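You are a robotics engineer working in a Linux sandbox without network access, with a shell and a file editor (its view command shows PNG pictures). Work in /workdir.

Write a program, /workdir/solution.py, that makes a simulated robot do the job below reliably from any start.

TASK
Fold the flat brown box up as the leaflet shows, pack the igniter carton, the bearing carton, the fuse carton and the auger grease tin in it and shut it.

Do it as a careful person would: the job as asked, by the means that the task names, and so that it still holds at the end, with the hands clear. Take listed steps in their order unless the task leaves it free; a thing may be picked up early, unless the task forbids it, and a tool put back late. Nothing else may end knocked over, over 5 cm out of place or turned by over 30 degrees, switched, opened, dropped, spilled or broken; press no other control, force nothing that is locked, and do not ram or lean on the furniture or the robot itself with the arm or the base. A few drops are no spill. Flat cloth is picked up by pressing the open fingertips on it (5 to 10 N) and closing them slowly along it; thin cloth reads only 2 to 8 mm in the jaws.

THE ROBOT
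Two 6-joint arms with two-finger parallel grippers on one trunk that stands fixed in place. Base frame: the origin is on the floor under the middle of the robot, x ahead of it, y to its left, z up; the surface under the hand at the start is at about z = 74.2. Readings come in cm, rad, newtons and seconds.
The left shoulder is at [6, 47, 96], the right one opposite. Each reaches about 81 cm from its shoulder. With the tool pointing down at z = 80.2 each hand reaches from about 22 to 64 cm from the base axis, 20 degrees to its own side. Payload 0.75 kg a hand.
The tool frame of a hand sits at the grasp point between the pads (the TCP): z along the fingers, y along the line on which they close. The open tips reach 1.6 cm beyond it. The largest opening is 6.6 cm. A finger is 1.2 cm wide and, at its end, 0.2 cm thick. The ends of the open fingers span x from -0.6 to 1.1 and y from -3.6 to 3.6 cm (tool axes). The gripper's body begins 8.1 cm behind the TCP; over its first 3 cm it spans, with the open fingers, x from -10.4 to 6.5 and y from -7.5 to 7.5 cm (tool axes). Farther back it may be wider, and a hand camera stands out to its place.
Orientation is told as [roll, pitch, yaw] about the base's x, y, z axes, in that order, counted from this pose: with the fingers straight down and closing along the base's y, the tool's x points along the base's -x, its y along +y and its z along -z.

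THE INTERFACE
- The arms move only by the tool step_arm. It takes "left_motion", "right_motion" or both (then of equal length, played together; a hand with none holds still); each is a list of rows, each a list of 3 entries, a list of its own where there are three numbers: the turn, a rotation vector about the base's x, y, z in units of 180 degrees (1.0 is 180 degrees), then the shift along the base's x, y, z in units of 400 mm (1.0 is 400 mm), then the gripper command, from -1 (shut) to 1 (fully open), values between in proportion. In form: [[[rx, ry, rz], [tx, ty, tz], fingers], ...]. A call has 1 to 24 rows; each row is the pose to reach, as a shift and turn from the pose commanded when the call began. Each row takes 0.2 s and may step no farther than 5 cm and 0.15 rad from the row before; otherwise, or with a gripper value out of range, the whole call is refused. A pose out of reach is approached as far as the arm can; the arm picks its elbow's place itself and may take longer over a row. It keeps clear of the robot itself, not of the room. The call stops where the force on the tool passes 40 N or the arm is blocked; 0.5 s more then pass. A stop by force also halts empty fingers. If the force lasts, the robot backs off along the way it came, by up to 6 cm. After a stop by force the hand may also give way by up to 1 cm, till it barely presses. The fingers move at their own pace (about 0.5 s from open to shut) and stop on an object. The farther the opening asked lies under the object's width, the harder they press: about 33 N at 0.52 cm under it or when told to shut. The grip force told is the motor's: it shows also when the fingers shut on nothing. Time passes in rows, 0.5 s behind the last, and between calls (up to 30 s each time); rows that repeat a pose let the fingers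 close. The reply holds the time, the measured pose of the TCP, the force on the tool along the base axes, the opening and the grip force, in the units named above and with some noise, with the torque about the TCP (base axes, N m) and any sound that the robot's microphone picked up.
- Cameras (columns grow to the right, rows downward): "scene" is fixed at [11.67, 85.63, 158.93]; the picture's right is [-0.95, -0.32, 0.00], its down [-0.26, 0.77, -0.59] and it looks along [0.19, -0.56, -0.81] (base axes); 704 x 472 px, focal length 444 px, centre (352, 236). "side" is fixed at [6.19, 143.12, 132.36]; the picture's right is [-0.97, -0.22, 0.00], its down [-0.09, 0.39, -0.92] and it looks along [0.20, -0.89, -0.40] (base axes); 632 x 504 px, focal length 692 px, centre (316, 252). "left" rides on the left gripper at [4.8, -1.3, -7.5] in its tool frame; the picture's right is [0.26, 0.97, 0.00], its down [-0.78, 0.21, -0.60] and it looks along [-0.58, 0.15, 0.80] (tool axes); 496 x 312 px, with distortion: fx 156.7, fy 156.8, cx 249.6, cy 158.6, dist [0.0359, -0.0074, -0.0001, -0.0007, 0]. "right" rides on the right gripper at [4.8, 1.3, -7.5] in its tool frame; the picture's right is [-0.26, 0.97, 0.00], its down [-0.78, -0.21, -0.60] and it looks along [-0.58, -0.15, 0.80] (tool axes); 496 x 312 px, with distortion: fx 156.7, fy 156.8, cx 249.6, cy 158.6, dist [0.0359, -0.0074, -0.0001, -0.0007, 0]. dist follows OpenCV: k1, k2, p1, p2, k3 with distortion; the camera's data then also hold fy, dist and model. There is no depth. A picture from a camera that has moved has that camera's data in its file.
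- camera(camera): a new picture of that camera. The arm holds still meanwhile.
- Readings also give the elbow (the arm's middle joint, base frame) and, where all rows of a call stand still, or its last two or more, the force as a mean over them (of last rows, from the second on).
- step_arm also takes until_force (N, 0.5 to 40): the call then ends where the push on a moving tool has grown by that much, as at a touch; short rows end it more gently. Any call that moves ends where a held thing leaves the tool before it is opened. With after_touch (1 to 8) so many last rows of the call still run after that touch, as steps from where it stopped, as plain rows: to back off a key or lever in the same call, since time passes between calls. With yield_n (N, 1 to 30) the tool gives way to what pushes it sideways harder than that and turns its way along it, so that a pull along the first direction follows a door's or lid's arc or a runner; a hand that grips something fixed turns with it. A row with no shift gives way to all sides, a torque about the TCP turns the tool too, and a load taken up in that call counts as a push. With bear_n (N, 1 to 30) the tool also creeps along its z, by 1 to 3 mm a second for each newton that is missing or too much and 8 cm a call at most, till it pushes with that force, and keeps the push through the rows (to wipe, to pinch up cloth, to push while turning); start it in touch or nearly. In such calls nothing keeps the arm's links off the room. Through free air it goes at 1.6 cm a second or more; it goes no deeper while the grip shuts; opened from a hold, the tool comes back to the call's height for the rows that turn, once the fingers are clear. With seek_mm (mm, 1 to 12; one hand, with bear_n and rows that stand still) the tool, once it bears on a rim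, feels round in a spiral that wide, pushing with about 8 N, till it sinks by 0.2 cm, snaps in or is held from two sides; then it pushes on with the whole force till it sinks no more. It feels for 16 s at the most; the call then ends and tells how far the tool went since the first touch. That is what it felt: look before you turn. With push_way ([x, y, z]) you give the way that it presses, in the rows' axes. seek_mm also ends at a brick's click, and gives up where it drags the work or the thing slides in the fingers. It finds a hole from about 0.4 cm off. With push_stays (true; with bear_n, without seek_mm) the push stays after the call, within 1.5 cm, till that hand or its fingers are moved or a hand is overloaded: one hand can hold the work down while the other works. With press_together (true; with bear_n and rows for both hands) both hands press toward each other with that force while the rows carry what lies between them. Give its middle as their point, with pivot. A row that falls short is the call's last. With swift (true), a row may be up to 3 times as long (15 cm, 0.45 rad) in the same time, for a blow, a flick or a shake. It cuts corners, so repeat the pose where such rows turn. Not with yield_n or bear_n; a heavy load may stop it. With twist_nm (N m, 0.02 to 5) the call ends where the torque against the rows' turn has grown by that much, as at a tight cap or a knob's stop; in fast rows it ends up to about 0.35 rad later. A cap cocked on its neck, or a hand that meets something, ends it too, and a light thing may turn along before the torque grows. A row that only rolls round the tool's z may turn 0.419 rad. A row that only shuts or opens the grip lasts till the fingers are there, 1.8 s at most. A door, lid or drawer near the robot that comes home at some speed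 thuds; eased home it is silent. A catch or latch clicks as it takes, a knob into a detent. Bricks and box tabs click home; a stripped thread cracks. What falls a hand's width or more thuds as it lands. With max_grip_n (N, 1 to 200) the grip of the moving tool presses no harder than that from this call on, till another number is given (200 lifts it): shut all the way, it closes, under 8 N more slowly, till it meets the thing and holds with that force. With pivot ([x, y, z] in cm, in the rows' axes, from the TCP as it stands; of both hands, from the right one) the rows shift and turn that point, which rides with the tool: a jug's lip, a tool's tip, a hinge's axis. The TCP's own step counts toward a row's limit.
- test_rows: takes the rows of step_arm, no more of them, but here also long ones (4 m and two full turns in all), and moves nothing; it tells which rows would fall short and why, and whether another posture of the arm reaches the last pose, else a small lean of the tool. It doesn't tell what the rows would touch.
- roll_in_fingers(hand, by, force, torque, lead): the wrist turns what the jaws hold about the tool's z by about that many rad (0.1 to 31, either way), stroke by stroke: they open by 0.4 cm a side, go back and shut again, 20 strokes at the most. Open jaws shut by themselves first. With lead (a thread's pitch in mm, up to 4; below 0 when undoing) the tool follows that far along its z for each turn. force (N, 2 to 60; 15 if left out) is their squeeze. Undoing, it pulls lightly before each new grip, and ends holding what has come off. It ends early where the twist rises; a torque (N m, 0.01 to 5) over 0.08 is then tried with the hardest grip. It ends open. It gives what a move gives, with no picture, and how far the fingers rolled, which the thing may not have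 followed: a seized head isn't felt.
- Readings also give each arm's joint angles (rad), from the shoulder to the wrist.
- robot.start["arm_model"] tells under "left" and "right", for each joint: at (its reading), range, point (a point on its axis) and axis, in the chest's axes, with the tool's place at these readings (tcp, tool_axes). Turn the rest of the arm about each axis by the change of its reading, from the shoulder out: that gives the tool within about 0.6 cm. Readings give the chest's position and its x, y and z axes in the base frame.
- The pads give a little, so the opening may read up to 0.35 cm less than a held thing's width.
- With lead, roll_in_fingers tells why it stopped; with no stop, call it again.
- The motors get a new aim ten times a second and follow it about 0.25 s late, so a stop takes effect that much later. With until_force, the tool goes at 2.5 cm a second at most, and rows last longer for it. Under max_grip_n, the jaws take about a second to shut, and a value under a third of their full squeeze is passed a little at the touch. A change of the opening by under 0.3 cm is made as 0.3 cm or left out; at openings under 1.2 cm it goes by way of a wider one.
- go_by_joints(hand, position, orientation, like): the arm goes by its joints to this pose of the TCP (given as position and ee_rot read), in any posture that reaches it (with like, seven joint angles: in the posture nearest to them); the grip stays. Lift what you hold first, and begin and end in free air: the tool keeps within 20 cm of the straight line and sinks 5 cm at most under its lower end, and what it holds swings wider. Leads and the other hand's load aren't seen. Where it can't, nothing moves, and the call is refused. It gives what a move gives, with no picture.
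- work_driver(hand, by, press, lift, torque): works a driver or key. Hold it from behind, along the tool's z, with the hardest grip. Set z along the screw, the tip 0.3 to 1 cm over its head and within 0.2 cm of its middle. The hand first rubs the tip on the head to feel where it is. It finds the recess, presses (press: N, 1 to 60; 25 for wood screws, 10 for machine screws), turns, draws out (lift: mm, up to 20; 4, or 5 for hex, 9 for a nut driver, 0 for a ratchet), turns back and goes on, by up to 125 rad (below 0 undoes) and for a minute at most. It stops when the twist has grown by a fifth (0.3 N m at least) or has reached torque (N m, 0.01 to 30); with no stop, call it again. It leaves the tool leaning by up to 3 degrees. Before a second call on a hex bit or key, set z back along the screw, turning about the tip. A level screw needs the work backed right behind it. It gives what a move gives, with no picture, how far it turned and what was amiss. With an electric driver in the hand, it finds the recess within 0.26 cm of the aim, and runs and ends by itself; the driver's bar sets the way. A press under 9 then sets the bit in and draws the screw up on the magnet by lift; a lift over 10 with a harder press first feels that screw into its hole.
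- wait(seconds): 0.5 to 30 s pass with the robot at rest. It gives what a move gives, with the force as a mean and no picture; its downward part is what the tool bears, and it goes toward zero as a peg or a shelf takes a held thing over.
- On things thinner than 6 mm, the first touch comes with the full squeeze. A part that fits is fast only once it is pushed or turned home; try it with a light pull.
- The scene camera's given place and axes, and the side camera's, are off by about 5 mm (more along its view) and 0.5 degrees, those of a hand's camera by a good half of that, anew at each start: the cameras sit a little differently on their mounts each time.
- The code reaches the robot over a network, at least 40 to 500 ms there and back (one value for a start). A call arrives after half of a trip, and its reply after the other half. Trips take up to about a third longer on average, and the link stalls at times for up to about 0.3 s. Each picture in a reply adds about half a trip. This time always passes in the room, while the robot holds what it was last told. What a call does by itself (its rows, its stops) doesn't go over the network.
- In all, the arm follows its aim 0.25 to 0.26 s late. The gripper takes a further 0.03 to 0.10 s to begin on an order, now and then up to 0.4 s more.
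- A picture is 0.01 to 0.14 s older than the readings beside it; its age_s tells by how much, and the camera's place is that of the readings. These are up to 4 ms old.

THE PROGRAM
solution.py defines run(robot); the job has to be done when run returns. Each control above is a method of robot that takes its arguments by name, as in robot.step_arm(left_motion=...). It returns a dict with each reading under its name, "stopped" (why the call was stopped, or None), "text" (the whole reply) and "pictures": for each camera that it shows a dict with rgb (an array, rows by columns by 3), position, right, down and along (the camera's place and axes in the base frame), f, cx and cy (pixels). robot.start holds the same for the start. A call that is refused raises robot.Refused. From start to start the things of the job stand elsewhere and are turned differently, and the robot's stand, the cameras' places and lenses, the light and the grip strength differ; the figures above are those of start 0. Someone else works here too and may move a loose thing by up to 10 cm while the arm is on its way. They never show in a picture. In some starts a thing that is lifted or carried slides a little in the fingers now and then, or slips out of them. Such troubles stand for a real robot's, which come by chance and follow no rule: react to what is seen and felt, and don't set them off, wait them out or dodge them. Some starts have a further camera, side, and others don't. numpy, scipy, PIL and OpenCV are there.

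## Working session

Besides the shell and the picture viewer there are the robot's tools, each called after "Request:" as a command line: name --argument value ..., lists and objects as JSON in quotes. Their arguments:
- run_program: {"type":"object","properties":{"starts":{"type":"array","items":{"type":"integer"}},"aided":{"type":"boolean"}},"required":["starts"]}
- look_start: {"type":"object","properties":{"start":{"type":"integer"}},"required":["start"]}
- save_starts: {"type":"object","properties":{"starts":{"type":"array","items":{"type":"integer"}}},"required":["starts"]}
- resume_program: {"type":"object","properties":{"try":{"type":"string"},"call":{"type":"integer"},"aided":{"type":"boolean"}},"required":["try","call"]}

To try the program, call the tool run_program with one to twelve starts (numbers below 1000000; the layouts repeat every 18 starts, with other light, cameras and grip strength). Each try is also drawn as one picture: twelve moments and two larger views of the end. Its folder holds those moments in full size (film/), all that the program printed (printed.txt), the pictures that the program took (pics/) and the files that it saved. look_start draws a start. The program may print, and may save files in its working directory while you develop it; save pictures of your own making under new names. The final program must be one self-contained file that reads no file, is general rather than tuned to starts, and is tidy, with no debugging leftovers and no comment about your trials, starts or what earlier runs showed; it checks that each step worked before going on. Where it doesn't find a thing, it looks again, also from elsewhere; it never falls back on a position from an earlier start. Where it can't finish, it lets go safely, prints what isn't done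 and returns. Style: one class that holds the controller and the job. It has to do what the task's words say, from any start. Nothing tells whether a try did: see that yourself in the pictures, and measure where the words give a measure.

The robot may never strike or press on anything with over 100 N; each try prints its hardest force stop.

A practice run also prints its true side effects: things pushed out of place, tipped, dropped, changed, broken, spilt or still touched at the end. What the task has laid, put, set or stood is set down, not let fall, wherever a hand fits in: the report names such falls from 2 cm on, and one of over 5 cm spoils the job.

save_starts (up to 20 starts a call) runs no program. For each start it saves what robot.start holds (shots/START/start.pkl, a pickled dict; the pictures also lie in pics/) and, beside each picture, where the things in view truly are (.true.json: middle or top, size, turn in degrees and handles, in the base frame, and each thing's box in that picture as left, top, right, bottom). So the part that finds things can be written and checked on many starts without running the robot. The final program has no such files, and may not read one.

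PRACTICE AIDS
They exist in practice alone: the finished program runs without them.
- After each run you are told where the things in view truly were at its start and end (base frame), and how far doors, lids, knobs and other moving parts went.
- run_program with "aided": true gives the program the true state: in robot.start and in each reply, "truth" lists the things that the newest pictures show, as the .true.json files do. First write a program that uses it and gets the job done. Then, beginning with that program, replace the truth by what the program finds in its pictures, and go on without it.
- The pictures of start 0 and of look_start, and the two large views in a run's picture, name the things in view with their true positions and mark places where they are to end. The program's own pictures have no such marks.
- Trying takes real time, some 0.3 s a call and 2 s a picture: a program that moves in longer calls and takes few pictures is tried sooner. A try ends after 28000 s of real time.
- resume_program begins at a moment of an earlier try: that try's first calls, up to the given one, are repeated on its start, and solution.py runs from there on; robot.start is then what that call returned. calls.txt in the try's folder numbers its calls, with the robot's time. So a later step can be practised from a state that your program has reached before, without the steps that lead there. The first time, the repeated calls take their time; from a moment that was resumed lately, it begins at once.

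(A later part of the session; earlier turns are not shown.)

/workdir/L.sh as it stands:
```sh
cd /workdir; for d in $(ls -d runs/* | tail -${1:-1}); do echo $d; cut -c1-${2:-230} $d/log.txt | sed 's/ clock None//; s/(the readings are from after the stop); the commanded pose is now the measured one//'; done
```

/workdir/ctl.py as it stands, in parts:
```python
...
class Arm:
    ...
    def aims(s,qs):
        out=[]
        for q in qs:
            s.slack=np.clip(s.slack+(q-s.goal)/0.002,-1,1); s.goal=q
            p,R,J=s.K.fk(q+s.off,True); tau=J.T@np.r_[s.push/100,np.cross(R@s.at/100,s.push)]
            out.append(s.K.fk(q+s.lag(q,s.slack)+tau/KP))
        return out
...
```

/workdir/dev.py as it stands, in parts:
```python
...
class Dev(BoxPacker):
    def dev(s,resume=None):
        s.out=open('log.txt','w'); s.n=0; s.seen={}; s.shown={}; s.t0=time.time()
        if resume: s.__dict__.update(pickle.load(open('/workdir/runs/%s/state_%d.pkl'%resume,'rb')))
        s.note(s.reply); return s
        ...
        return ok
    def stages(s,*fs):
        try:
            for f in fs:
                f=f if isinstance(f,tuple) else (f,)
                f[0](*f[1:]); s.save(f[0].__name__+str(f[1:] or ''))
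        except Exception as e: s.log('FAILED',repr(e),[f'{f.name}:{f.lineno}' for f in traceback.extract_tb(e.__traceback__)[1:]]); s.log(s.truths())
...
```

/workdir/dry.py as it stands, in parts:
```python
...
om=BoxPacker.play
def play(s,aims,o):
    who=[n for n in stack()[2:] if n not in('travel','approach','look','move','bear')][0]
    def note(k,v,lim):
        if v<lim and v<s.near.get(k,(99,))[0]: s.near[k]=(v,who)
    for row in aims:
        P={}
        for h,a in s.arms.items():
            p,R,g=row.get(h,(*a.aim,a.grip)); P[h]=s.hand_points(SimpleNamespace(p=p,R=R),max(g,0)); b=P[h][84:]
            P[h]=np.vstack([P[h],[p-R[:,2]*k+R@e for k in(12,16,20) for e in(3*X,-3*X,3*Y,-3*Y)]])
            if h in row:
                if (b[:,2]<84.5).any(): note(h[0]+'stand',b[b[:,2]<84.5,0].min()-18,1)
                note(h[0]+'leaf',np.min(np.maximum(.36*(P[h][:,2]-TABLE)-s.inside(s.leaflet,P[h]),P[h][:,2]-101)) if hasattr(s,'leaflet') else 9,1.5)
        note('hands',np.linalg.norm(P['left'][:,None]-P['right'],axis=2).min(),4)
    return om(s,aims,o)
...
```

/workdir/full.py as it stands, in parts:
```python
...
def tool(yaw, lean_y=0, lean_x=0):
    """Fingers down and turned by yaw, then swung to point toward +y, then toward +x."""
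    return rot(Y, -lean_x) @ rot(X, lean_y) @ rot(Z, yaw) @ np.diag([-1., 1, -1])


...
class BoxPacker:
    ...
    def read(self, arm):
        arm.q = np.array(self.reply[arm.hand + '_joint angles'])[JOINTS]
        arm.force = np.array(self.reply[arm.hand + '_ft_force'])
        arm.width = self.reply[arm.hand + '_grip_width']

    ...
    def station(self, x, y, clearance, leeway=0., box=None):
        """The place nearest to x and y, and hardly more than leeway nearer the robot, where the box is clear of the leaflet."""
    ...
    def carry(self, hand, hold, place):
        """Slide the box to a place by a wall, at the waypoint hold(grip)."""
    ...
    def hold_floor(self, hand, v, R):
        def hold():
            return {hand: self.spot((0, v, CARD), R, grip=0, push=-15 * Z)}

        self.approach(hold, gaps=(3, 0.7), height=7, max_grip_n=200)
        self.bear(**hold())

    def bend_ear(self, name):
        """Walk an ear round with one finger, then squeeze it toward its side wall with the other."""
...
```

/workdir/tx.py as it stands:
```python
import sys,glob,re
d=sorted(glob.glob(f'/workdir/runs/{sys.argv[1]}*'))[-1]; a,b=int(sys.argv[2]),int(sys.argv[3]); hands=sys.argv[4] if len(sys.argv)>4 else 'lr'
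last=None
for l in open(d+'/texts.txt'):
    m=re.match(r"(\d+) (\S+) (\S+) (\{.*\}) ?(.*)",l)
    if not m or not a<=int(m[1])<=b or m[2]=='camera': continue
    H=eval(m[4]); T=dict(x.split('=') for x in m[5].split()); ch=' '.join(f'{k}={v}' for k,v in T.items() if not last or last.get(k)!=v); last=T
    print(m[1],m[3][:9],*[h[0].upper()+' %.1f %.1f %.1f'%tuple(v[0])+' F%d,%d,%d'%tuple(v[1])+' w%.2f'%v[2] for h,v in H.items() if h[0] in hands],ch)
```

```bash
cd /workdir && ./L.sh 4 200
```

```text
runs/065_start0
== prepare saved 12 real 20
== clear_the_table saved 68 real 114
#82 drag 32.7 8.1 -4.7 e[-0.3 -0.5 -0.4] q=1.00
#96 drag 32.6 7.5 -3.2 e[-0.2 -0.5 -0.3] q=1.00
#110 drag 32.6 7.3 -2.8 e[-0.2 -0.5 -0.6] q=1.00
#127 calibrate 32.5 7.4 -2.8 e[-0.3 -0.4 -0.6] q=1.00
#158 break_side 32.2 7.3 -2.8 e[-0.3 -0.4 -0.6] q=1.00 fS=20
#179 sweep_side 32.0 7.5 -2.9 e[-0.4 -0.4 -0.3] q=0.98 fS=88 fFE=-15 fBE=-13
== far_side saved 179 real 315
#193 carry 40.1 5.0 -0.1 e[-0.4 -0.5 -0.1] q=0.98
   >> 215 stopped in row 2 (left hand): the force on the tool passed its limit at 48 N 
TROUBLE 215 stopped in row 2 (left hand): the force on the tool passed its limit at 48 N (the readings ['<lambda>:978', 'break_side:931', 'move:265'] x=40.3 y=5.5 fS=86.7 fFE=-13.9 fBE=-13.9 nS=38.3
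#222 recover 40.3 5.0 0.2 e[-0.3 -0.6 -0. ] q=0.98
   >> 244 stopped in row 1 (left hand): the force on the tool passed its limit at 50 N 
TROUBLE 244 stopped in row 1 (left hand): the force on the tool passed its limit at 50 N (the readings ['<lambda>:978', 'break_side:931', 'move:265'] x=40.4 y=5.5 fS=86.6 fFE=-13.9 fBE=-13.9 nS=54.6
#251 recover 40.3 5.1 0.6 e[-0.3 -0.5 -0.5] q=0.90
   >> 266 stopped in row 2 (right hand): the force on the tool passed its limit at 48 N 
TROUBLE 266 stopped in row 2 (right hand): the force on the tool passed its limit at 48 N (the reading ['<lambda>:978', 'break_side:925', 'move:265'] x=40.5 y=5.7 yaw=1.07 fS=86.5 fFE=-13.9 fBE=-13.9 
#273 recover 40.3 5.1 0.9 e[-0.4 -0.6 -0.1] q=0.89
#277 approach 40.7 5.4 1.2 e[-0.  -0.3  0.1] q=0.95 nS=0(28)
   >> 288 stopped in row 2 (right hand): the force on the tool passed its limit at 47 N 
TROUBLE 288 stopped in row 2 (right hand): the force on the tool passed its limit at 47 N (the reading ['<lambda>:978', 'break_side:925', 'move:265'] x=40.5 y=5.8 yaw=1.86 fS=86.4 fFE=-13.9 fBE=-13.9 
#295 recover 40.3 5.3 1.7 e[-0.3 -0.5 -0.2] q=0.89
FAILED Trouble('lifting the near side did not succeed') ['near_side:1141', 'fold_side:978', 'attempt:1122']
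x=40.6 y=5.8 yaw=1.86 fS=86.4 fFE=-13.9 fBE=-13.9 nS=27.3
runs/065_start14
== prepare saved 12 real 20
== clear_the_table saved 45 real 75
#59 drag 32.3 8.1 -3.7 e[ 0.6 -0.   0.1] q=0.95
#73 drag 32.3 7.3 -2.2 e[ 0.6 -0.1 -0. ] q=0.94
#90 calibrate 32.2 7.4 -2.0 e[ 0.5 -0.   0.1] q=0.99
#121 break_side 31.8 7.2 -1.6 e[ 0.5 -0.   0.3] q=0.93 fS=20
#142 sweep_side 31.6 7.3 -1.9 e[0.4 0.1 0.3] q=0.94 fS=94 fFE=-39 fBE=-37
== far_side saved 142 real 249
#156 carry 39.1 5.3 4.8 e[0.5 0.  0. ] q=0.90 fFE=-35(-32)
   >> 164 left hand out of reach, approached as far as the arm can: row 1 (row 1: the arm would meet the robot's body; short by 1.2 cm and 0.035 rad)
TROUBLE 164 a hand fell short of its aim ['<lambda>:978', 'break_side:922', 'shut:917', 'bear:355', 'move:265'] x=38.6 y=5.3 yaw=4.79 fS=92.7 fFE=-32 fBE=-38.3
#171 recover 39.0 5.2 4.8 e[ 0.4 -0.   0. ] q=0.89
   >> 179 left hand out of reach, approached as far as the arm can: row 1 (row 1: the arm would meet the robot's body; short by 1.4 cm and 0.035 rad)
TROUBLE 179 a hand fell short of its aim ['<lambda>:978', 'break_side:922', 'shut:917', 'bear:355', 'move:265'] x=38.6 y=5.2 yaw=4.79 fS=92.4 fFE=-31.8 fBE=-38.3
#186 recover 39.0 5.1 4.8 e[ 0.5 -0.   0.1] q=0.91
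   >> 193 left hand out of reach, approached as far as the arm can: row 1 (row 1: the arm would meet the robot's body; short by 1.1 cm and 0.017 rad)
   >> 194 left hand out of reach, approached as far as the arm can: row 2 (row 2: the arm would meet the robot's body; short by 0.9 cm and 0.017 rad)
   >> 195 left hand out of reach, approached as far as the arm can: row 1 (row 1: the arm would meet the robot's body; short by 0.4 cm and 0.0 rad)
   >> 210 stopped in row 2 (right hand): the force on the tool passed its limit at 47 N 
TROUBLE 210 stopped in row 2 (right hand): the force on the tool passed its limit at 47 N (the reading ['<lambda>:978', 'break_side:933', 'move:265'] x=38.1 y=4.8 yaw=4 fS=92.3 fFE=-31.8 fBE=-38.3
#217 recover 38.6 4.8 4.3 e[ 0.5 -0.   0.3] q=0.93
   >> 223 left hand out of reach, approached as far as the arm can: row 1 (row 1: the arm would meet the robot's body; short by 0.4 cm and 0.0 rad)
   >> 224 left hand out of reach, approached as far as the arm can: row 1 (row 1: the arm would meet the robot's body; short by 1.4 cm and 0.017 rad)
TROUBLE 224 a hand fell short of its aim ['<lambda>:978', 'break_side:922', 'shut:917', 'bear:352', 'move:265'] x=38.1 y=4.8 yaw=4 fS=92.3 fFE=-31.8 fBE=-38.3
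#231 recover 38.6 4.8 4.3 e[ 0.5 -0.   0.3] q=0.93
FAILED Trouble('lifting the near side did not succeed') ['near_side:1141', 'fold_side:978', 'attempt:1122']
x=38.1 y=4.8 yaw=4 fS=92.3 fFE=-31.8 fBE=-38.3
runs/065_start3
== prepare saved 12 real 19
== clear_the_table saved 57 real 93
#71 drag 30.9 8.5 -9.0 e[ 0.4 -0.1  0.1] q=0.99
#85 drag 31.3 7.4 -4.3 e[ 0.3  0.1 -0. ] q=0.99
#99 drag 31.4 7.1 -3.8 e[0.4 0.1 0.2] q=0.99
#113 drag 31.4 7.4 -2.4 e[0.4 0.1 0.2] q=0.99
#130 calibrate 31.3 7.4 -2.4 e[0.3 0.1 0.3] q=1.00
#161 break_side 31.0 7.4 -2.0 e[0.3 0.2 0.1] q=0.99 fS=21
#182 sweep_side 30.9 7.4 -2.5 e[0.2 0.2 0.4] q=0.96 fS=92 fFE=-36 fBE=-33
== far_side saved 182 real 306
#196 carry 39.3 5.1 -0.0 e[ 0.3  0.2 -0. ] q=0.93
   >> 204 right hand out of reach, approached as far as the arm can: row 1 (row 1: the arm would meet the robot's body; short by 0.4 cm and 0.017 rad)
   >> 213 right hand out of reach, approached as far as the arm can: row 1 (row 1: the arm would meet the robot's body; short by 0.9 cm and 0.017 rad)
#226 break_side 39.2 5.1 -0.1 e[0.3 0.2 0.2] q=0.93 nS=25
#245 sweep_side 39.2 5.4 0.2 e[0.3 0.2 0.2] q=0.93 nS=86 nFE=-15 nBE=-12
== near_side saved 245 real 424
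#259 carry 35.4 6.9 0.5 e[0.2 0.1 0.2] q=0.97
#280 bend_ear 38.7 8.2 26.9 e[ 0.4  0.2 -0. ] q=0.86 fS=87(82) fFE=45(48)
#294 bend_ear 35.6 6.8 5.2 e[0.3 0.2 0.1] q=0.97 fS=83 nS=81 nFE=83~30(54)
#316 bend_ear 35.5 7.1 5.2 e[0.3 0.1 0.2] q=0.96 fS=87 fFE=85~5 nFE=78~25(54)
== front_ears saved 317 clock 439.3 real 573
#336 lift_front 35.1 7.8 5.3 e[0.2 0.2 0.2] q=0.97 FW=32 nS=73 nFE=85(58)
#364 roll_front 35.0 8.0 5.4 e[0.4 0.2 0.3] q=0.97 FW=52 WT=61~4(52) IW=52~5(62) fS=92 fFE=85 nS=80(84) nFE=85
   >> 379 stopped in row 3 (right hand): the force on the tool passed its limit at 43 N 
TROUBLE 379 stopped in row 3 (right hand): the force on the tool passed its limit at 43 N (the reading ['roll_front:1073', 'move:265'] x=34.7 y=7.8 yaw=5.07 FW=61.1 WT=58.5 IW=61.2 fS=90.7 fFE=92.4 fB
#386 recover 35.0 8.1 5.6 e[0.3 0.2 0.5] q=0.98 nS=85
   >> 401 stopped in row 3 (right hand): the force on the tool passed its limit at 42 N 
TROUBLE 401 stopped in row 3 (right hand): the force on the tool passed its limit at 42 N (the reading ['roll_front:1073', 'move:265'] x=34.9 y=7.8 yaw=5.88 FW=59.5 WT=58.6 IW=61.4 fS=90.6 fFE=90.1 fB
#408 recover 35.3 8.1 6.1 e[0.4 0.2 0.2] q=0.98
FAILED Trouble('rolling the front wall over did not succeed') ['fold_front:1101', 'attempt:1122']
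x=34.9 y=7.9 yaw=5.88 FW=50.4 WT=52.3 IW=61.7 fS=90.5 fFE=87.7 fBE=-33.9 nS=84.9 nFE=83 nBE=-13.8
runs/065_start5
== prepare saved 12 real 21
== clear_the_table saved 57 real 106
#71 drag 33.5 8.3 15.1 e[ 0.  -0.   0.1] q=0.94
#85 drag 33.3 7.4 11.0 e[-0.1 -0.   0. ] q=0.95
#99 drag 32.8 7.3 8.8 e[-0.1 -0.  -0.3] q=0.95
#113 drag 32.5 7.3 7.3 e[-0.1 -0.   0. ] q=0.93
#127 drag 32.4 7.3 6.1 e[-0. -0. -0.] q=0.94
#141 drag 32.3 7.2 5.2 e[-0.1 -0.   0.1] q=0.93
#155 drag 32.3 7.1 4.3 e[-0.1 -0.1 -0.5] q=0.92
FAILED Trouble('the flat box does not slide into place') ['far_side:1135', 'drag:886']
x=32.4 y=7.2 yaw=4.79
```

```bash
cd /workdir && echo far; python3 tx.py 065_start0 128 180; echo near; python3 tx.py 065_start0 194 245
```

```text
far
128 move L 11.1 16.8 13.7 F-2,3,-1 w6.55 R 5.4 -9.8 11.1 F-4,-6,-1 w6.59 x=32.8 y=7.8 yaw=-2.15
129 move L 9.0 5.4 4.5 F1,0,1 w6.55 R 9.0 -6.2 4.2 F1,-1,1 w6.59 
133 move L 9.0 5.6 1.8 F0,-1,1 w6.55 R 9.2 -6.1 1.8 F1,1,2 w6.59 
134 move L 9.1 5.5 1.0 F1,-1,1 w6.55 R 9.0 -6.0 0.9 F-4,-5,2 w6.59 
135 move L 9.1 5.7 0.4 F0,0,18 w6.59 R 9.0 -6.0 0.3 F-5,-6,10 w6.55 
136 move L 9.1 5.7 0.5 F2,-2,26 w6.59 R 9.1 -6.1 0.2 F10,11,19 w6.51 
137 move L 9.1 5.7 0.4 F2,-3,24 w5.97 R 9.1 -6.1 0.2 F6,7,22 w5.93 
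138 move L 9.1 5.7 0.4 F4,-4,24 w5.73 R 9.2 -6.3 0.2 F4,4,20 w5.69 fS=8.9
139 move L 9.1 5.7 0.4 F0,0,22 w6.55 R 9.1 -6.3 0.2 F4,6,18 w5.69 fS=8.6
140 move L 9.1 5.7 0.4 F-5,4,8 w6.59 R 9.1 -6.3 0.2 F2,3,21 w5.69 fS=8.5
141 move L 9.2 5.7 0.4 F4,-3,26 w6.59 R 9.1 -6.3 0.2 F6,7,18 w5.69 
142 move L 9.1 5.7 0.5 F1,-1,25 w5.77 R 9.1 -6.3 0.2 F5,5,21 w5.69 fS=8.4
143 move L 9.1 5.7 0.5 F0,-2,23 w5.77 R 9.1 -6.3 0.2 F3,4,20 w6.55 
144 move L 9.1 5.7 0.4 F0,-1,24 w5.77 R 9.1 -6.3 0.3 F-8,-8,12 w6.55 
145 move L 9.0 5.6 0.4 F0,-1,25 w5.77 R 9.1 -6.4 0.2 F8,9,20 w6.55 
146 move L 9.0 5.6 0.4 F1,-2,24 w5.77 R 9.1 -6.4 0.2 F5,5,22 w5.73 fS=8.5
147 move L 9.3 5.8 0.4 F4,-5,23 w5.19 R 9.2 -6.5 0.2 F7,5,22 w5.19 x=32.6 fS=20.2
148 move L 9.7 5.8 0.3 F7,-6,19 w4.60 R 9.6 -6.5 0.2 F3,5,24 w4.84 x=32.5 y=7.7 fS=33.9
149 move L 9.6 5.8 0.3 F8,-6,21 w4.60 R 9.9 -6.5 0.3 F2,2,21 w4.49 
150 move L 9.6 5.9 0.4 F-1,2,20 w6.47 R 9.9 -6.5 0.3 F3,3,20 w4.49 
151 move L 9.6 5.9 0.4 F-2,0,23 w6.47 R 10.0 -6.6 0.3 F2,1,19 w4.49 fS=50.4
152 move L 9.6 5.9 0.4 F-1,1,23 w6.47 R 9.8 -6.5 0.3 F-4,-5,1 w6.59 fS=21
153 move L 10.2 5.7 8.7 F-1,2,-2 w6.59 R 9.9 -6.4 8.1 F-1,-1,-3 w6.59 
154 move L -0.9 15.0 21.8 F3,-3,2 w6.59 R -0.5 -12.2 21.8 F3,5,0 w6.59 
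159 move L 0.1 4.9 4.5 F2,0,2 w0.00 R 15.9 -4.4 4.4 F1,2,1 w6.59 
163 move L -0.0 5.0 1.8 F-1,3,2 w0.00 R 16.0 -4.5 1.9 F0,1,2 w6.59 
164 move L -0.0 4.9 1.0 F-2,2,2 w0.00 R 16.0 -4.6 0.7 F0,1,1 w6.59 
165 move L 0.2 4.9 0.5 F-2,2,13 w0.00 R 16.0 -4.6 0.7 F1,2,1 w6.59 
166 move L 0.1 4.9 0.5 F1,-4,19 w0.00 R 15.9 -4.7 0.7 F2,2,1 w6.59 
167 move L 0.1 4.9 0.5 F0,-2,21 w0.00 R 14.7 -4.1 1.0 F9,6,-1 w6.59 fS=25.9
168 move L 0.1 4.9 0.5 F0,-4,19 w0.00 R 7.3 -4.4 2.9 F6,2,7 w6.59 yaw=-2.65 fS=138 fFE=-6.2 fBE=-6.2
169 move L 0.1 4.9 0.5 F0,-3,18 w0.00 R 7.2 -4.3 2.7 F3,-2,13 w6.59 fS=142 fFE=-14 fBE=-14
170 move L 0.1 4.9 0.5 F0,-2,18 w0.00 R 7.2 -4.3 2.4 F4,-2,14 w6.59 fS=144 fFE=-21 fBE=-21
171 move L 0.1 4.9 0.5 F-1,-3,18 w0.00 R 7.2 -4.2 2.3 F4,-1,15 w6.59 fS=146 fFE=-25.9 fBE=-25.9
172 <lambda> L 0.1 4.9 0.5 F-1,-3,20 w0.00 R 7.1 -4.2 2.3 F6,1,13 w6.59 fS=148 fFE=-32.4 fBE=-32.3
173 move L 0.1 4.9 0.5 F-1,-1,20 w0.00 R 13.1 -4.4 7.2 F-3,-3,1 w6.59 fS=86.8 fFE=-13.9 fBE=-13.9
174 move L 0.1 5.0 3.3 F1,-2,-3 w0.00 R 13.2 -4.4 7.3 F-4,-5,0 w6.59 x=32.4 y=7.9 fS=86.7
175 move L -0.6 15.1 21.9 F-1,-1,-3 w6.59 R -0.3 -12.0 22.2 F3,4,-1 w6.59 
180 move L 9.3 1.9 6.6 F-2,2,1 w4.49 R -0.2 -12.3 22.1 F2,3,0 w6.59 
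near
194 move L -9.0 5.5 4.5 F2,0,2 w6.55 R -9.1 -5.8 4.4 F0,1,1 w6.59 x=40.5 y=5.5 fS=86.8 fFE=-13.9 fBE=-13.9
198 move L -9.0 5.4 2.0 F0,-1,2 w6.55 R -9.1 -5.9 2.0 F-2,-4,2 w6.59 
199 move L -9.1 5.6 0.9 F0,0,1 w6.55 R -9.0 -5.9 1.0 F0,-1,2 w6.59 
200 move L -9.1 5.7 0.4 F-2,2,18 w6.51 R -9.1 -6.1 0.4 F0,-3,15 w6.59 
201 move L -9.1 5.7 0.3 F1,-3,24 w6.59 R -9.1 -6.1 0.3 F5,8,20 w6.55 
202 move L -9.2 5.7 0.3 F2,-5,21 w5.81 R -9.3 -6.2 0.3 F1,3,21 w5.89 x=40.4 fS=86.7
203 move L -9.3 5.7 0.4 F0,0,23 w5.77 R -9.3 -6.2 0.4 F0,4,17 w5.85 nS=8.4
204 move L -9.2 5.7 0.4 F2,-4,26 w6.51 R -9.3 -6.2 0.3 F-1,2,19 w5.85 nS=8
205 move L -9.3 5.6 0.4 F1,-3,3 w6.59 R -9.4 -6.2 0.3 F-1,0,21 w5.85 
206 move L -9.3 5.7 0.4 F4,-5,20 w6.59 R -9.4 -6.1 0.3 F0,2,18 w5.85 nS=7.9
207 move L -9.3 5.7 0.4 F6,-5,17 w5.73 R -9.4 -6.2 0.3 F-2,0,21 w5.85 x=40.3
208 move L -9.3 5.7 0.4 F4,-3,20 w5.66 R -9.3 -6.1 0.3 F0,1,26 w6.51 
209 move L -9.3 5.8 0.4 F1,-2,22 w5.66 R -9.4 -6.2 0.3 F0,0,4 w6.55 
210 move L -9.3 5.8 0.4 F4,-3,18 w5.66 R -9.4 -6.2 0.3 F4,6,20 w6.59 nS=8
211 move L -9.3 5.7 0.4 F4,-4,17 w5.66 R -9.5 -6.3 0.4 F2,4,25 w5.81 
212 move L -9.4 5.8 0.3 F-1,-2,21 w5.58 R -9.7 -6.3 0.3 F3,2,21 w5.11 nS=21
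213 move L -9.4 5.6 0.5 F-3,1,22 w5.42 R -10.2 -6.2 0.3 F-3,1,22 w4.52 nS=38.2
214 move L -9.6 5.6 0.3 F-7,1,22 w5.03 R -10.5 -6.3 0.4 F-1,-1,28 w4.49 nS=38
215 move L -9.8 5.6 0.4 F-1,1,-1 w6.20 R -10.6 -6.3 0.4 F-2,-3,7 w4.45 nS=38.3
216 move L -9.5 5.6 0.5 F0,1,2 w6.59 R -10.6 -6.2 0.7 F-4,-3,2 w5.93 x=40.5 y=5.6 nS=16.1
217 move L -6.5 5.0 8.5 F-2,1,-3 w6.59 R -7.8 -8.4 8.3 F1,0,-2 w5.97 x=40.6
218 move L 0.1 14.8 22.1 F5,-3,2 w6.59 R -0.4 -11.5 22.6 F-1,0,-2 w6.59 
223 move L -9.1 5.5 4.5 F0,-2,2 w6.59 R -9.3 -6.0 4.5 F0,0,1 w6.59 
227 move L -9.1 5.5 1.8 F1,-1,2 w6.59 R -9.1 -6.0 1.9 F-3,-3,2 w6.59 
228 move L -9.2 5.6 0.8 F-2,3,3 w6.59 R -9.0 -5.9 1.0 F-2,-4,2 w6.59 
229 move L -9.2 5.6 0.4 F-1,2,14 w6.55 R -9.1 -6.0 0.3 F2,-3,17 w6.59 y=5.5
230 move L -9.2 5.7 0.3 F3,-5,23 w6.59 R -9.2 -6.2 0.2 F5,8,20 w6.59 
231 move L -9.1 5.8 0.3 F4,-5,20 w5.38 R -9.3 -6.2 0.4 F3,6,24 w5.58 x=40.4 fS=86.6
232 move L -9.4 5.7 0.3 F0,-1,25 w5.26 R -9.4 -6.3 0.3 F2,6,18 w5.38 nS=25.9
233 move L -9.3 5.6 0.4 F0,-2,26 w6.51 R -9.4 -6.3 0.3 F1,2,23 w5.38 x=40.5
234 move L -9.3 5.7 0.4 F2,-3,3 w6.55 R -9.4 -6.3 0.3 F-1,2,25 w5.38 
235 move L -9.4 5.7 0.4 F3,-3,22 w6.59 R -9.4 -6.3 0.3 F2,5,20 w5.38 nS=26
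236 move L -9.1 5.8 0.4 F6,-3,15 w4.91 R -9.4 -6.3 0.3 F2,3,24 w5.38 x=40.4 nS=25.9
237 move L -9.1 5.9 0.4 F4,-4,20 w4.64 R -9.4 -6.3 0.3 F0,2,26 w6.51 nS=26
238 move L -9.0 5.8 0.5 F4,-2,22 w4.64 R -9.4 -6.3 0.4 F0,1,3 w6.55 
239 move L -9.0 5.8 0.5 F6,-5,20 w4.64 R -9.5 -6.4 0.3 F6,10,20 w6.55 
240 move L -9.1 5.9 0.4 F3,-1,24 w4.64 R -9.6 -6.4 0.3 F6,7,15 w5.50 
241 move L -9.7 5.8 0.4 F-4,1,22 w4.49 R -9.6 -6.6 0.2 F3,4,17 w4.21 nS=39.9
242 move L -9.8 5.8 0.4 F0,1,20 w4.21 R -10.2 -6.6 0.4 F1,0,20 w4.10 nS=55.6
243 move L -9.8 5.8 0.4 F2,-2,21 w4.21 R -10.1 -6.6 0.4 F2,0,21 w4.10 
244 move L -9.8 5.7 0.4 F2,-2,-1 w6.28 R -10.2 -6.6 0.5 F-2,-3,8 w4.17 nS=54.6
245 move L -9.9 5.7 0.4 F0,0,5 w6.55 R -10.3 -6.5 0.7 F-3,-1,4 w5.62 x=40.6 y=5.6 nS=26.6
```

```bash
cd /workdir && echo s3; python3 tx.py 065_start3 162 182; python3 tx.py 065_start3 197 317
```

```text
s3
162 move L -0.0 4.8 4.4 F1,-1,2 w0.00 R 15.9 -4.5 4.3 F0,2,1 w6.58 x=30.7 y=7.2 yaw=-2.15 fS=21.9
166 move L -0.1 5.0 1.7 F1,1,1 w0.00 R 15.9 -4.5 1.9 F0,2,0 w6.58 
167 move L -0.1 5.1 0.8 F-2,2,3 w0.00 R 15.9 -4.6 0.9 F1,1,1 w6.58 
168 move L 0.0 4.8 0.6 F-5,6,12 w0.00 R 15.9 -4.6 0.8 F2,1,2 w6.58 x=30.9 y=7
169 move L 0.0 4.9 0.5 F3,-4,15 w0.00 R 15.9 -4.6 0.8 F1,0,1 w6.58 
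170 move L 0.0 4.9 0.5 F1,-2,17 w0.00 R 14.8 -4.4 1.0 F10,5,-1 w6.60 fS=28.5
171 move L -0.0 4.8 0.6 F1,-2,17 w0.00 R 7.2 -4.7 2.9 F3,-3,10 w6.60 x=30.8 yaw=-2.93 fS=139 fFE=-8.1 fBE=-8.1
172 move L -0.0 4.9 0.6 F0,-3,15 w0.00 R 7.1 -4.6 2.6 F3,-2,15 w6.59 fS=143 fFE=-17.7 fBE=-17.7
173 move L -0.0 4.9 0.6 F1,-2,17 w0.00 R 7.1 -4.5 2.4 F2,-4,17 w6.59 fS=146 fFE=-25.7 fBE=-25.7
174 move L 0.0 4.9 0.6 F1,-2,17 w0.00 R 7.0 -4.5 2.3 F2,-4,17 w6.58 fS=147 fFE=-29.1 fBE=-29.1
175 <lambda> L 0.0 4.9 0.6 F1,-2,18 w0.00 R 6.6 -4.5 1.7 F4,0,10 w6.60 fS=158 fFE=-70.1 fBE=-70.1
176 move L 0.0 4.9 0.6 F0,-1,18 w0.00 R 13.0 -4.4 7.1 F-4,-4,1 w6.58 fS=91.2 fFE=-34.8 fBE=-34.8
177 move L -0.1 4.9 3.5 F2,-2,-2 w0.00 R 13.1 -4.4 7.2 F-3,-4,0 w6.58 x=30.7 y=7.2 fS=91.1
178 move L -0.5 15.1 22.1 F1,-1,-2 w6.58 R -0.5 -12.1 22.0 F3,5,0 w6.58 
197 move L -9.1 5.5 4.3 F0,-1,1 w6.56 R -9.1 -6.1 4.4 F1,1,1 w6.58 x=39 y=4.9 fS=91.2 fFE=-34.7 fBE=-34.8
201 move L -9.1 5.3 1.8 F1,-1,1 w6.56 R -9.1 -5.9 2.0 F-1,-2,1 w6.58 
202 move L -9.1 5.6 0.9 F0,-1,1 w6.56 R -9.1 -5.8 1.0 F-2,-3,2 w6.58 
203 move L -9.2 5.7 0.5 F-1,4,20 w6.52 R -9.2 -6.0 0.3 F-2,-7,11 w6.58 fS=91.1
204 move L -9.2 5.7 0.4 F2,-3,22 w6.60 R -9.2 -6.1 0.2 F4,7,21 w6.58 
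205 move L -9.2 5.7 0.4 F2,-4,19 w5.72 R -9.6 -6.1 0.3 F-1,7,17 w6.31 x=38.9 y=4.8
206 move L -9.3 5.6 0.4 F1,-3,20 w5.69 R -9.2 -6.2 0.3 F1,7,15 w5.83 nS=8.7
207 move L -9.2 5.6 0.5 F3,-4,24 w6.56 R -9.2 -6.2 0.2 F1,6,17 w5.81 nS=8.6
208 move L -9.3 5.7 0.4 F1,-3,2 w6.58 R -9.2 -6.3 0.2 F1,5,19 w5.81 
209 move L -9.3 5.6 0.4 F3,-3,25 w6.60 R -9.2 -6.3 0.2 F3,7,16 w5.81 
210 move L -9.2 5.7 0.5 F3,-2,18 w5.59 R -9.2 -6.3 0.2 F1,4,18 w5.81 x=38.8 nS=8.5
211 move L -9.2 5.7 0.5 F1,0,21 w5.58 R -9.4 -6.2 0.3 F-1,2,24 w6.53 y=4.9
212 move L -9.2 5.7 0.5 F2,0,22 w5.58 R -9.4 -6.2 0.3 F0,3,3 w6.59 nS=8.6
213 move L -9.2 5.7 0.5 F2,0,20 w5.58 R -9.4 -6.2 0.3 F2,6,17 w6.60 
214 move L -9.2 5.8 0.4 F2,1,19 w5.58 R -9.6 -6.4 0.3 F0,-1,13 w5.44 
215 move L -9.4 5.7 0.5 F2,-2,19 w5.51 R -9.9 -6.4 0.3 F-3,1,15 w4.98 nS=21.3
216 move L -9.4 5.7 0.4 F-4,3,20 w5.35 R -10.2 -6.3 0.3 F-5,-4,17 w4.49 nS=38.5
217 move L -9.4 5.7 0.4 F-3,3,22 w5.35 R -10.5 -6.3 0.4 F-3,-2,20 w4.46 x=38.9 nS=38.6
218 move L -9.3 5.8 0.4 F2,0,26 w6.43 R -10.5 -6.3 0.4 F-4,-1,20 w4.46 y=4.8 nS=38.4
219 move L -9.3 5.7 0.4 F0,-1,26 w6.43 R -10.4 -6.3 0.4 F-5,-5,19 w4.44 y=4.9 nS=55.4
220 move L -9.3 5.7 0.5 F0,2,26 w6.41 R -9.9 -6.2 0.4 F3,4,-2 w6.60 nS=24.9
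221 move L -9.3 5.6 8.4 F-1,1,-2 w6.60 R -9.6 -5.6 9.4 F-1,0,-3 w6.60 
222 move L 0.0 15.1 22.0 F-1,0,-3 w6.60 R -0.4 -11.4 23.0 F0,0,-3 w6.60 
227 move L 0.0 5.0 4.4 F0,0,2 w0.00 R -16.0 -4.7 4.1 F1,1,2 w6.60 
231 move L -0.0 4.9 1.8 F-1,1,1 w0.00 R -15.9 -4.4 1.8 F-2,-3,1 w6.60 
232 move L 0.1 4.9 1.0 F-3,2,3 w0.00 R -15.9 -4.6 0.9 F-1,-2,1 w6.60 
233 move L 0.2 4.9 0.6 F-1,3,12 w0.00 R -15.9 -4.6 0.8 F-1,-1,1 w6.60 y=4.8
234 move L 0.1 4.9 0.6 F4,-4,16 w0.00 R -16.0 -4.7 0.8 F-1,-1,0 w6.60 
235 move L 0.2 4.9 0.6 F3,-3,16 w0.00 R -14.7 -4.3 0.8 F-10,-6,4 w6.60 y=4.9 nS=25.2
236 move L 0.2 5.0 0.6 F2,-2,17 w0.00 R -7.5 -4.4 2.5 F-9,-8,10 w6.60 x=39 nS=139 nFE=-8.6 nBE=-8.6
237 move L 0.3 5.1 0.6 F1,0,17 w0.00 R -7.3 -4.4 2.1 F-12,-12,15 w6.60 y=5 nS=146 nFE=-23.4 nBE=-23.3
238 <lambda> L 0.3 5.1 0.6 F2,-1,18 w0.00 R -7.0 -4.4 2.0 F-10,-8,11 w6.60 nS=148 nFE=-33.5 nBE=-33.4
239 move L 0.3 5.1 0.6 F1,0,19 w0.00 R -13.0 -4.5 7.0 F2,3,-2 w6.60 nS=85.7 nFE=-14 nBE=-14
240 move L 0.0 5.2 3.3 F0,-1,-2 w0.00 R -13.0 -4.5 7.0 F2,4,-2 w6.60 x=38.9 y=5.2 fS=91
241 move L 0.0 15.0 22.0 F-1,1,-3 w6.59 R -1.0 -12.1 22.0 F1,0,-3 w6.60 
246 move L 9.3 2.1 6.5 F-2,2,1 w4.49 R -1.0 -12.3 22.2 F0,1,-1 w6.60 
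250 move L 9.3 1.9 2.6 F1,-1,2 w4.49 R -0.9 -12.3 22.3 F1,2,-1 w6.60 
251 move L 9.4 1.9 2.5 F-4,3,1 w0.18 R -0.9 -12.3 22.4 F0,2,-1 w6.60 x=38.7 y=5.1 fS=105 fFE=-34.6 nS=85.5
252 move L 9.5 1.9 2.5 F4,-4,-2 w0.18 R 2.8 -14.0 22.4 F1,1,-2 w6.60 x=35.2 y=6.8
253 move L 9.5 2.0 2.5 F0,0,0 w4.46 R 2.8 -14.0 22.5 F1,2,0 w6.60 fS=91.2
254 move L 9.5 1.9 6.6 F0,0,-2 w4.46 R 2.8 -13.9 22.5 F1,1,-2 w6.60 
255 move L -0.1 14.9 21.8 F4,-2,0 w6.56 R -1.0 -12.1 21.9 F3,3,0 w6.60 
260 move L 0.1 3.9 3.3 F0,0,0 w0.00 R -1.1 -12.0 21.9 F2,3,0 w6.60 
264 move L -0.0 3.8 1.1 F-2,2,1 w0.00 R -1.1 -12.1 22.0 F1,1,-2 w6.60 
265 move L 0.2 3.8 0.6 F-2,2,10 w0.00 R -1.2 -12.0 22.1 F1,-1,-2 w6.60 x=35.3 y=6.6 fS=91.1
266 move L 0.2 3.8 0.6 F3,-5,15 w0.00 R -1.2 -12.0 22.1 F0,0,0 w6.60 
267 move L 0.2 3.8 0.6 F2,-4,16 w0.00 R 14.6 -11.5 6.3 F1,2,2 w6.00 
271 move L 0.1 4.1 0.6 F2,-4,16 w0.00 R 14.5 -11.4 1.7 F1,0,2 w6.00 
272 move L 0.7 4.6 0.6 F4,3,19 w0.00 R 6.1 -10.6 0.9 F-6,-11,4 w5.59 x=37.4 y=7.5 yaw=16.9 fS=89.7 fFE=40.7 fBE=-34.7 nS=85.3
273 move L 0.7 4.7 0.5 F4,2,18 w0.00 R 6.2 -7.1 0.9 F-10,-10,5 w4.39 x=37.9 y=7.9 yaw=24.1 fS=88.6 fFE=73.5 fBE=-34.6
274 move L 0.7 4.7 0.5 F4,2,18 w0.00 R 7.2 -4.7 1.0 F-14,-8,6 w1.93 fS=81.3 fFE=98.9 fBE=-34.7
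275 move L 0.7 4.7 0.5 F4,2,17 w0.00 R 6.5 -11.6 7.2 F0,0,-2 w5.54 x=38.3 y=8 yaw=26.9 fS=81.7 fFE=48.5 fBE=-33.9
276 move L 0.7 4.7 0.5 F3,2,18 w0.00 R -1.0 -12.0 22.0 F3,4,0 w6.60 
281 move L -0.8 3.9 0.5 F3,3,18 w0.00 R -13.4 -12.9 6.4 F0,-1,2 w6.00 nS=85.2
285 move L -0.7 3.7 0.5 F3,2,18 w0.00 R -13.4 -12.9 1.9 F1,0,2 w6.00 
286 move L -1.8 3.7 0.5 F-3,2,22 w0.00 R -4.8 -11.4 2.1 F11,-1,2 w5.46 x=36.3 y=7 yaw=12.8 fFE=48.3 nS=79.3 nFE=53.8
287 move L -1.9 3.6 0.6 F-3,0,20 w0.00 R -5.1 -7.8 1.7 F6,-4,4 w4.34 x=35.8 y=6.8 yaw=8.02 nS=83 nFE=89
288 move L -1.9 3.6 0.6 F-3,-1,20 w0.00 R -7.3 -5.8 1.6 F8,5,-1 w1.94 x=35.7 nS=74.2 nFE=108
289 move L -2.1 3.6 0.6 F-2,-2,18 w0.00 R -6.1 -11.7 7.3 F0,0,-2 w5.56 x=35.3 y=6.6 yaw=5.07 fFE=48.2 nS=80.1 nFE=53.8
290 move L -2.1 3.6 0.6 F-3,-2,19 w0.00 R -6.2 -10.2 22.2 F0,0,-2 w6.56 
295 move L 0.4 3.9 7.7 F0,1,-3 w0.00 R 1.0 -10.4 22.4 F1,0,-3 w6.56 y=6.9
296 move L 0.0 4.1 3.4 F1,0,0 w0.00 R 1.0 -10.4 22.4 F1,1,-2 w6.56 
300 move L 0.1 4.0 1.1 F0,-1,2 w0.00 R 1.0 -10.7 22.5 F1,1,-2 w6.56 
301 move L -0.0 4.1 0.5 F-6,6,15 w0.00 R 1.0 -10.7 22.5 F1,1,-1 w6.56 
302 move L 0.0 4.1 0.5 F4,-5,17 w0.00 R 0.9 -10.6 22.5 F1,2,-1 w6.56 
303 move L 0.0 4.1 0.5 F3,-3,18 w0.00 R 13.0 -13.2 6.2 F0,0,2 w5.96 
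307 move L 0.2 4.1 0.6 F2,-4,17 w0.00 R 13.2 -13.2 1.9 F0,0,2 w5.96 fS=82 fFE=49.5
308 move L 0.1 4.1 0.6 F2,-4,17 w0.00 R 5.9 -10.2 1.0 F-4,-4,1 w5.60 fS=81.9 fFE=83.9
309 move L 0.2 4.1 0.6 F2,-3,17 w0.00 R 6.6 -7.2 1.1 F-4,-5,1 w4.50 fFE=123
310 move L 0.2 4.1 0.6 F1,-3,18 w0.00 R 8.4 -5.5 0.8 F-5,-6,0 w2.06 fS=89.9 fFE=156
311 move L 0.2 4.1 0.6 F1,-3,17 w0.00 R 6.5 -11.8 7.2 F0,-1,-3 w5.57 fS=86.9 fFE=82.6
312 move L 0.1 4.2 0.5 F1,-3,18 w0.00 R -2.2 -11.8 22.0 F2,4,0 w6.58 x=35.2 y=7
317 move L 0.2 3.9 7.4 F-1,0,-2 w0.00 R -2.2 -11.9 22.1 F4,4,0 w6.58 x=35.1 y=7.2 nFE=53.7
```

```bash
cd /workdir && python3 - <<'E'
s=open('dev.py').read()
s=s.replace("    def stages(s,*fs):","""    def play(s,aims,o):
        k=getattr(s,'fine',0)
        if not k: return super().play(aims,o)
        for i in range(0,len(aims),k): super().play(aims[i:i+k],o)
    def stages(s,*fs):""")
open('dev.py','w').write(s)
s=open('dry.py').read()
s=s.replace("not in('travel','approach','look','move','bear')","not in('travel','approach','look','move','bear','play')")
open('dry.py','w').write(s)
E
cat > solution.py <<'E'
import sys; sys.path.insert(0,'/workdir')
from dev import *
def run(robot):
    s=Dev(robot).dev(('065_start3',245))
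    def a():
        s.carry('left', s.far_wall, s.station(35.5, 7, 1.5, 0.5)); s.hold_floor('left', 4, tool(-90, -32))
    def b():
        ap=s.approach
        def ap2(*a,**k): ap(*a,**k); s.fine=2
        s.approach=ap2
        try: s.bend_ear('far front ear')
        finally: del s.approach; s.fine=0
    s.stages(a,b)
E
```

```text
(no output)
```

Request:
resume_program --try "065_start3" --call 245 --aided true

```text
start 3: the program ran to its end; ended at 404 s after 61 calls; force stops 0; side effects: spares box is still touched; picture: runs/066_start3/film.png
truly, at the start (base frame, cm): flat brown box middle [33.9, 24.9, 74.3], turned -19.0 degrees; igniter carton middle [33.7, -7.4, 75.3], turned 100.0 degrees; flat brown box inside top [34.0, 25.0, 74.5], turned -19.0 degrees; bearing carton middle [23.4, -6.1, 75.2], turned -85.0 degrees; fuse carton middle [35.3, -20.1, 75.2], turned 176.0 degrees; auger grease tin middle [44.0, -5.2, 75.3], turned 112.0 degrees; flat brown box front wall middle [30.1, 13.9, 74.3], turned to -0.0 degrees (shut 90.0, open 0.0); flat brown box wall top middle [29.1, 11.3, 74.3], turned to -0.0 degrees (shut 90.0, open 0.0); flat brown box inner wall middle [28.2, 8.7, 74.3], turned to 0.0 degrees (shut 90.0, open 0.0); flat brown box right front ear middle [41.9, 9.6, 74.3], turned to -0.0 degrees (shut 90.0, open 0.0); flat brown box right side middle [45.8, 20.7, 74.3], turned to 0.0 degrees (shut 90.0, open 0.0); flat brown box left front ear middle [18.1, 18.0, 74.3], turned to -0.0 degrees (shut 90.0, open 0.0); flat brown box left side middle [22.0, 29.1, 74.3], turned to 0.0 degrees (shut 90.0, open 0.0); box leaflet middle [62.9, 17.9, 87.5], turned -101.0 degrees; flat brown box back wall middle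 [37.8, 35.8, 74.3], turned to -0.0 degrees (shut 90.0, open 0.0); flat brown box right back ear middle [49.7, 31.6, 74.3], turned to 0.0 degrees (shut 90.0, open 0.0)
truly, at the end (base frame, cm): flat brown box middle [37.9, 8.0, 74.3], turned 25.0 degrees; igniter carton middle [27.0, -30.2, 75.3], turned 0.0 degrees; flat brown box inside top [37.8, 8.2, 74.5], turned 25.0 degrees; bearing carton middle [34.9, -22.9, 75.2], turned 180.0 degrees; fuse carton middle [26.9, -23.2, 75.2], turned -180.0 degrees; auger grease tin middle [38.2, -29.7, 75.3], turned 82.0 degrees; flat brown box back wall middle [33.0, 18.6, 74.4], turned to 0.0 degrees (shut 90.0, open 0.0); flat brown box left side middle [28.5, 3.7, 76.8], turned to 85.3 degrees (shut 90.0, open 0.0); flat brown box right side middle [47.3, 12.4, 76.8], turned to 84.5 degrees (shut 90.0, open 0.0); flat brown box left back ear middle [23.0, 13.8, 76.7], turned to -14.0 degrees (shut 90.0, open 0.0); flat brown box right back ear middle [44.0, 23.1, 76.6], turned to -34.7 degrees (shut 90.0, open 0.0); flat brown box front wall middle [42.7, -2.5, 74.4], turned to 0.2 degrees (shut 90.0, open 0.0); flat brown box right front ear middle [50.1, 1.6, 77.0], turned to 42.4 degrees (shut 90.0, open 0.0); flat brown box lid middle [28.3, 28.6, 74.4], turned to -0.0 degrees (shut 90.0, open 0.0); flat brown box wall top middle [43.9, -5.1, 74.4], turned to 0.1 degrees (shut 90.0, open 0.0); flat brown box left front ear middle [32.7, -7.2, 76.7], turned to -14.0 degrees (shut 90.0, open 0.0)
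truly, parts that move: flat brown box front wall turns from 90 (shut) to 0 (open) degrees: -0 at the start, -0 to 0.5 on the way, 0.2 at the end; flat brown box wall top turns from 90 (shut) to 0 (open) degrees: -0 at the start, -0.3 to 0.1 on the way, 0.1 at the end; flat brown box inner wall turns from 90 (shut) to 0 (open) degrees: 0 at the start, 0 to 0.4 on the way, 0.3 at the end; flat brown box right front ear turns from 90 (shut) to 0 (open) degrees: -0 at the start, -70.1 to 84.4 on the way, 42.4 at the end; flat brown box right side turns from 90 (shut) to 0 (open) degrees: 0 at the start, 0 to 158.4 on the way, 84.5 at the end; flat brown box left front ear turns from 90 (shut) to 0 (open) degrees: -0 at the start, -33.5 to 0.1 on the way, -14 at the end; flat brown box left side turns from 90 (shut) to 0 (open) degrees: 0 at the start, 0 to 148.1 on the way, 85.3 at the end; flat brown box back wall turns from 90 (shut) to 0 (open) degrees: -0 at the start, -0.1 to 0.1 on the way, 0 at the end
```

```bash
cd /workdir && python3 tx.py 066_start3 266 310; ls runs/066_start3/pics | tail -20
```

```text
266 play L 0.1 3.9 0.5 F2,-4,16 w0.00 R -1.2 -12.1 22.1 F0,0,-2 w6.60 x=35.3 y=6.7 fS=91.1 fFE=-34.6 fBE=-34.8 nS=85.5 nFE=-14 nBE=-14
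267 play L -0.0 3.9 0.5 F3,-4,17 w0.00 R 14.6 -11.4 6.3 F0,1,1 w6.00 x=35.2
271 play L -0.0 4.2 0.5 F2,-4,17 w0.00 R 14.6 -11.5 1.7 F0,2,1 w6.00 
272 play L -0.0 4.2 0.5 F2,-4,18 w0.00 R 7.2 -12.8 0.7 F4,5,-2 w6.00 fFE=-25.3
273 play L -0.0 4.2 0.5 F2,-4,17 w0.00 R 4.8 -13.5 0.7 F4,4,-2 w6.01 
274 play L -0.0 4.2 0.5 F2,-4,17 w0.00 R 2.7 -13.0 1.0 F-3,-3,2 w6.01 fFE=27.7
275 play L -0.0 4.2 0.5 F1,-3,17 w0.00 R 1.7 -12.0 1.0 F-3,-5,1 w5.21 fS=91.6 fFE=52.6
276 play L -0.0 4.2 0.5 F2,-4,17 w0.00 R 1.2 -10.2 1.1 F0,-2,2 w4.04 fS=91.3 fFE=80.9
277 play L -0.0 4.2 0.5 F3,-3,17 w0.00 R 2.1 -10.1 1.1 F-9,-6,3 w1.33 fFE=84.4
278 play L 0.3 4.5 0.5 F5,0,18 w0.00 R 3.1 -9.9 1.0 F-10,-6,3 w1.28 x=36.3 y=7.1 yaw=7.74 fS=89.2 fFE=76.1 fBE=-34.7 nS=85.4
279 play L 0.5 4.7 0.5 F2,4,20 w0.00 R 4.8 -10.4 0.8 F-10,-10,4 w4.10 x=37.1 y=7.5 yaw=14.7 fS=91 fFE=56.7 nS=85.3
280 play L 0.5 4.7 0.5 F2,4,21 w0.00 R 6.1 -10.7 0.9 F-8,-10,4 w5.54 x=37.3 y=7.6 yaw=16.9 fS=89.6 fFE=41.6
281 play L 0.5 4.7 0.5 F2,4,21 w0.00 R 6.9 -10.3 0.8 F-7,-12,4 w5.81 x=37.4 y=7.7 yaw=18.3 fS=90.3 fFE=41.2
282 play L 0.5 4.7 0.6 F4,7,22 w0.00 R 6.5 -8.2 1.0 F-8,-12,4 w5.14 x=37.7 y=7.9 yaw=23 fS=88.2 fFE=62
283 play L 0.5 4.8 0.6 F3,3,20 w0.00 R 6.4 -7.2 1.0 F-9,-9,3 w4.48 x=37.9 y=8 yaw=24.1 fS=85.6 fFE=70.5
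284 play L 0.5 4.8 0.6 F2,4,20 w0.00 R 7.5 -6.8 0.8 F-6,-7,2 w3.85 yaw=24.9 fS=85.2 fFE=75.5
285 play L 0.5 4.7 0.6 F2,4,20 w0.00 R 8.0 -5.9 0.8 F-5,-6,1 w2.65 fS=84.5 fFE=42.4
286 play L 0.5 4.7 0.6 F4,4,19 w0.00 R 8.3 -5.5 0.8 F-5,-6,1 w2.05 
287 play L 0.5 4.7 0.6 F3,4,19 w0.00 R 5.8 -6.6 0.9 F6,6,-2 w3.65 
288 play L 0.5 4.7 0.6 F4,4,19 w0.00 R 6.0 -8.4 0.9 F6,5,-3 w5.90 
289 play L 0.5 4.7 0.6 F4,2,19 w0.00 R 6.1 -10.4 0.9 F4,5,-2 w5.60 
290 play L 0.5 4.7 0.6 F4,4,19 w0.00 R 6.3 -11.7 2.1 F3,3,-3 w5.60 
291 play L 0.5 4.7 0.6 F2,3,19 w0.00 R 6.5 -11.7 4.6 F0,0,-2 w5.60 
292 play L 0.5 4.7 0.6 F3,4,18 w0.00 R 6.5 -11.7 7.2 F0,0,-3 w5.60 
293 play L 0.5 4.7 0.6 F4,3,19 w0.00 R 6.5 -11.7 7.2 F0,1,-2 w5.60 
294 play L 0.5 4.7 0.6 F3,3,18 w0.00 R 8.4 -11.1 10.2 F4,4,0 w6.60 
295 play L 0.5 4.7 0.6 F3,3,19 w0.00 R 7.1 -11.0 12.1 F4,4,0 w6.60 
296 play L 0.5 4.7 0.6 F3,4,20 w0.00 R 5.7 -10.9 14.1 F3,3,-1 w6.60 
297 play L 0.5 4.7 0.6 F3,3,18 w0.00 R 4.2 -10.9 15.9 F4,4,0 w6.60 
298 play L 0.5 4.7 0.6 F3,2,19 w0.00 R 2.7 -11.0 17.7 F4,4,-1 w6.60 
299 play L 0.5 4.7 0.6 F2,3,19 w0.00 R 1.2 -11.3 19.6 F4,4,0 w6.60 
300 play L 0.5 4.7 0.6 F4,3,19 w0.00 R -0.3 -11.7 21.2 F2,4,0 w6.60 
301 play L 0.5 4.7 0.6 F3,3,18 w0.00 R -1.2 -11.9 22.0 F2,4,0 w6.60 
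302 play L 0.5 4.7 0.6 F2,3,19 w0.00 R -1.2 -11.9 22.0 F3,4,0 w6.60 
298_scene.json
298_scene.png
299_left.json
299_left.png
300_right.json
300_right.png
305_scene.json
305_scene.png
306_left.json
306_left.png
307_right.json
307_right.png
341_scene.json
341_scene.png
342_right.json
342_right.png
343_left.json
343_left.png
344_side.json
344_side.png
```

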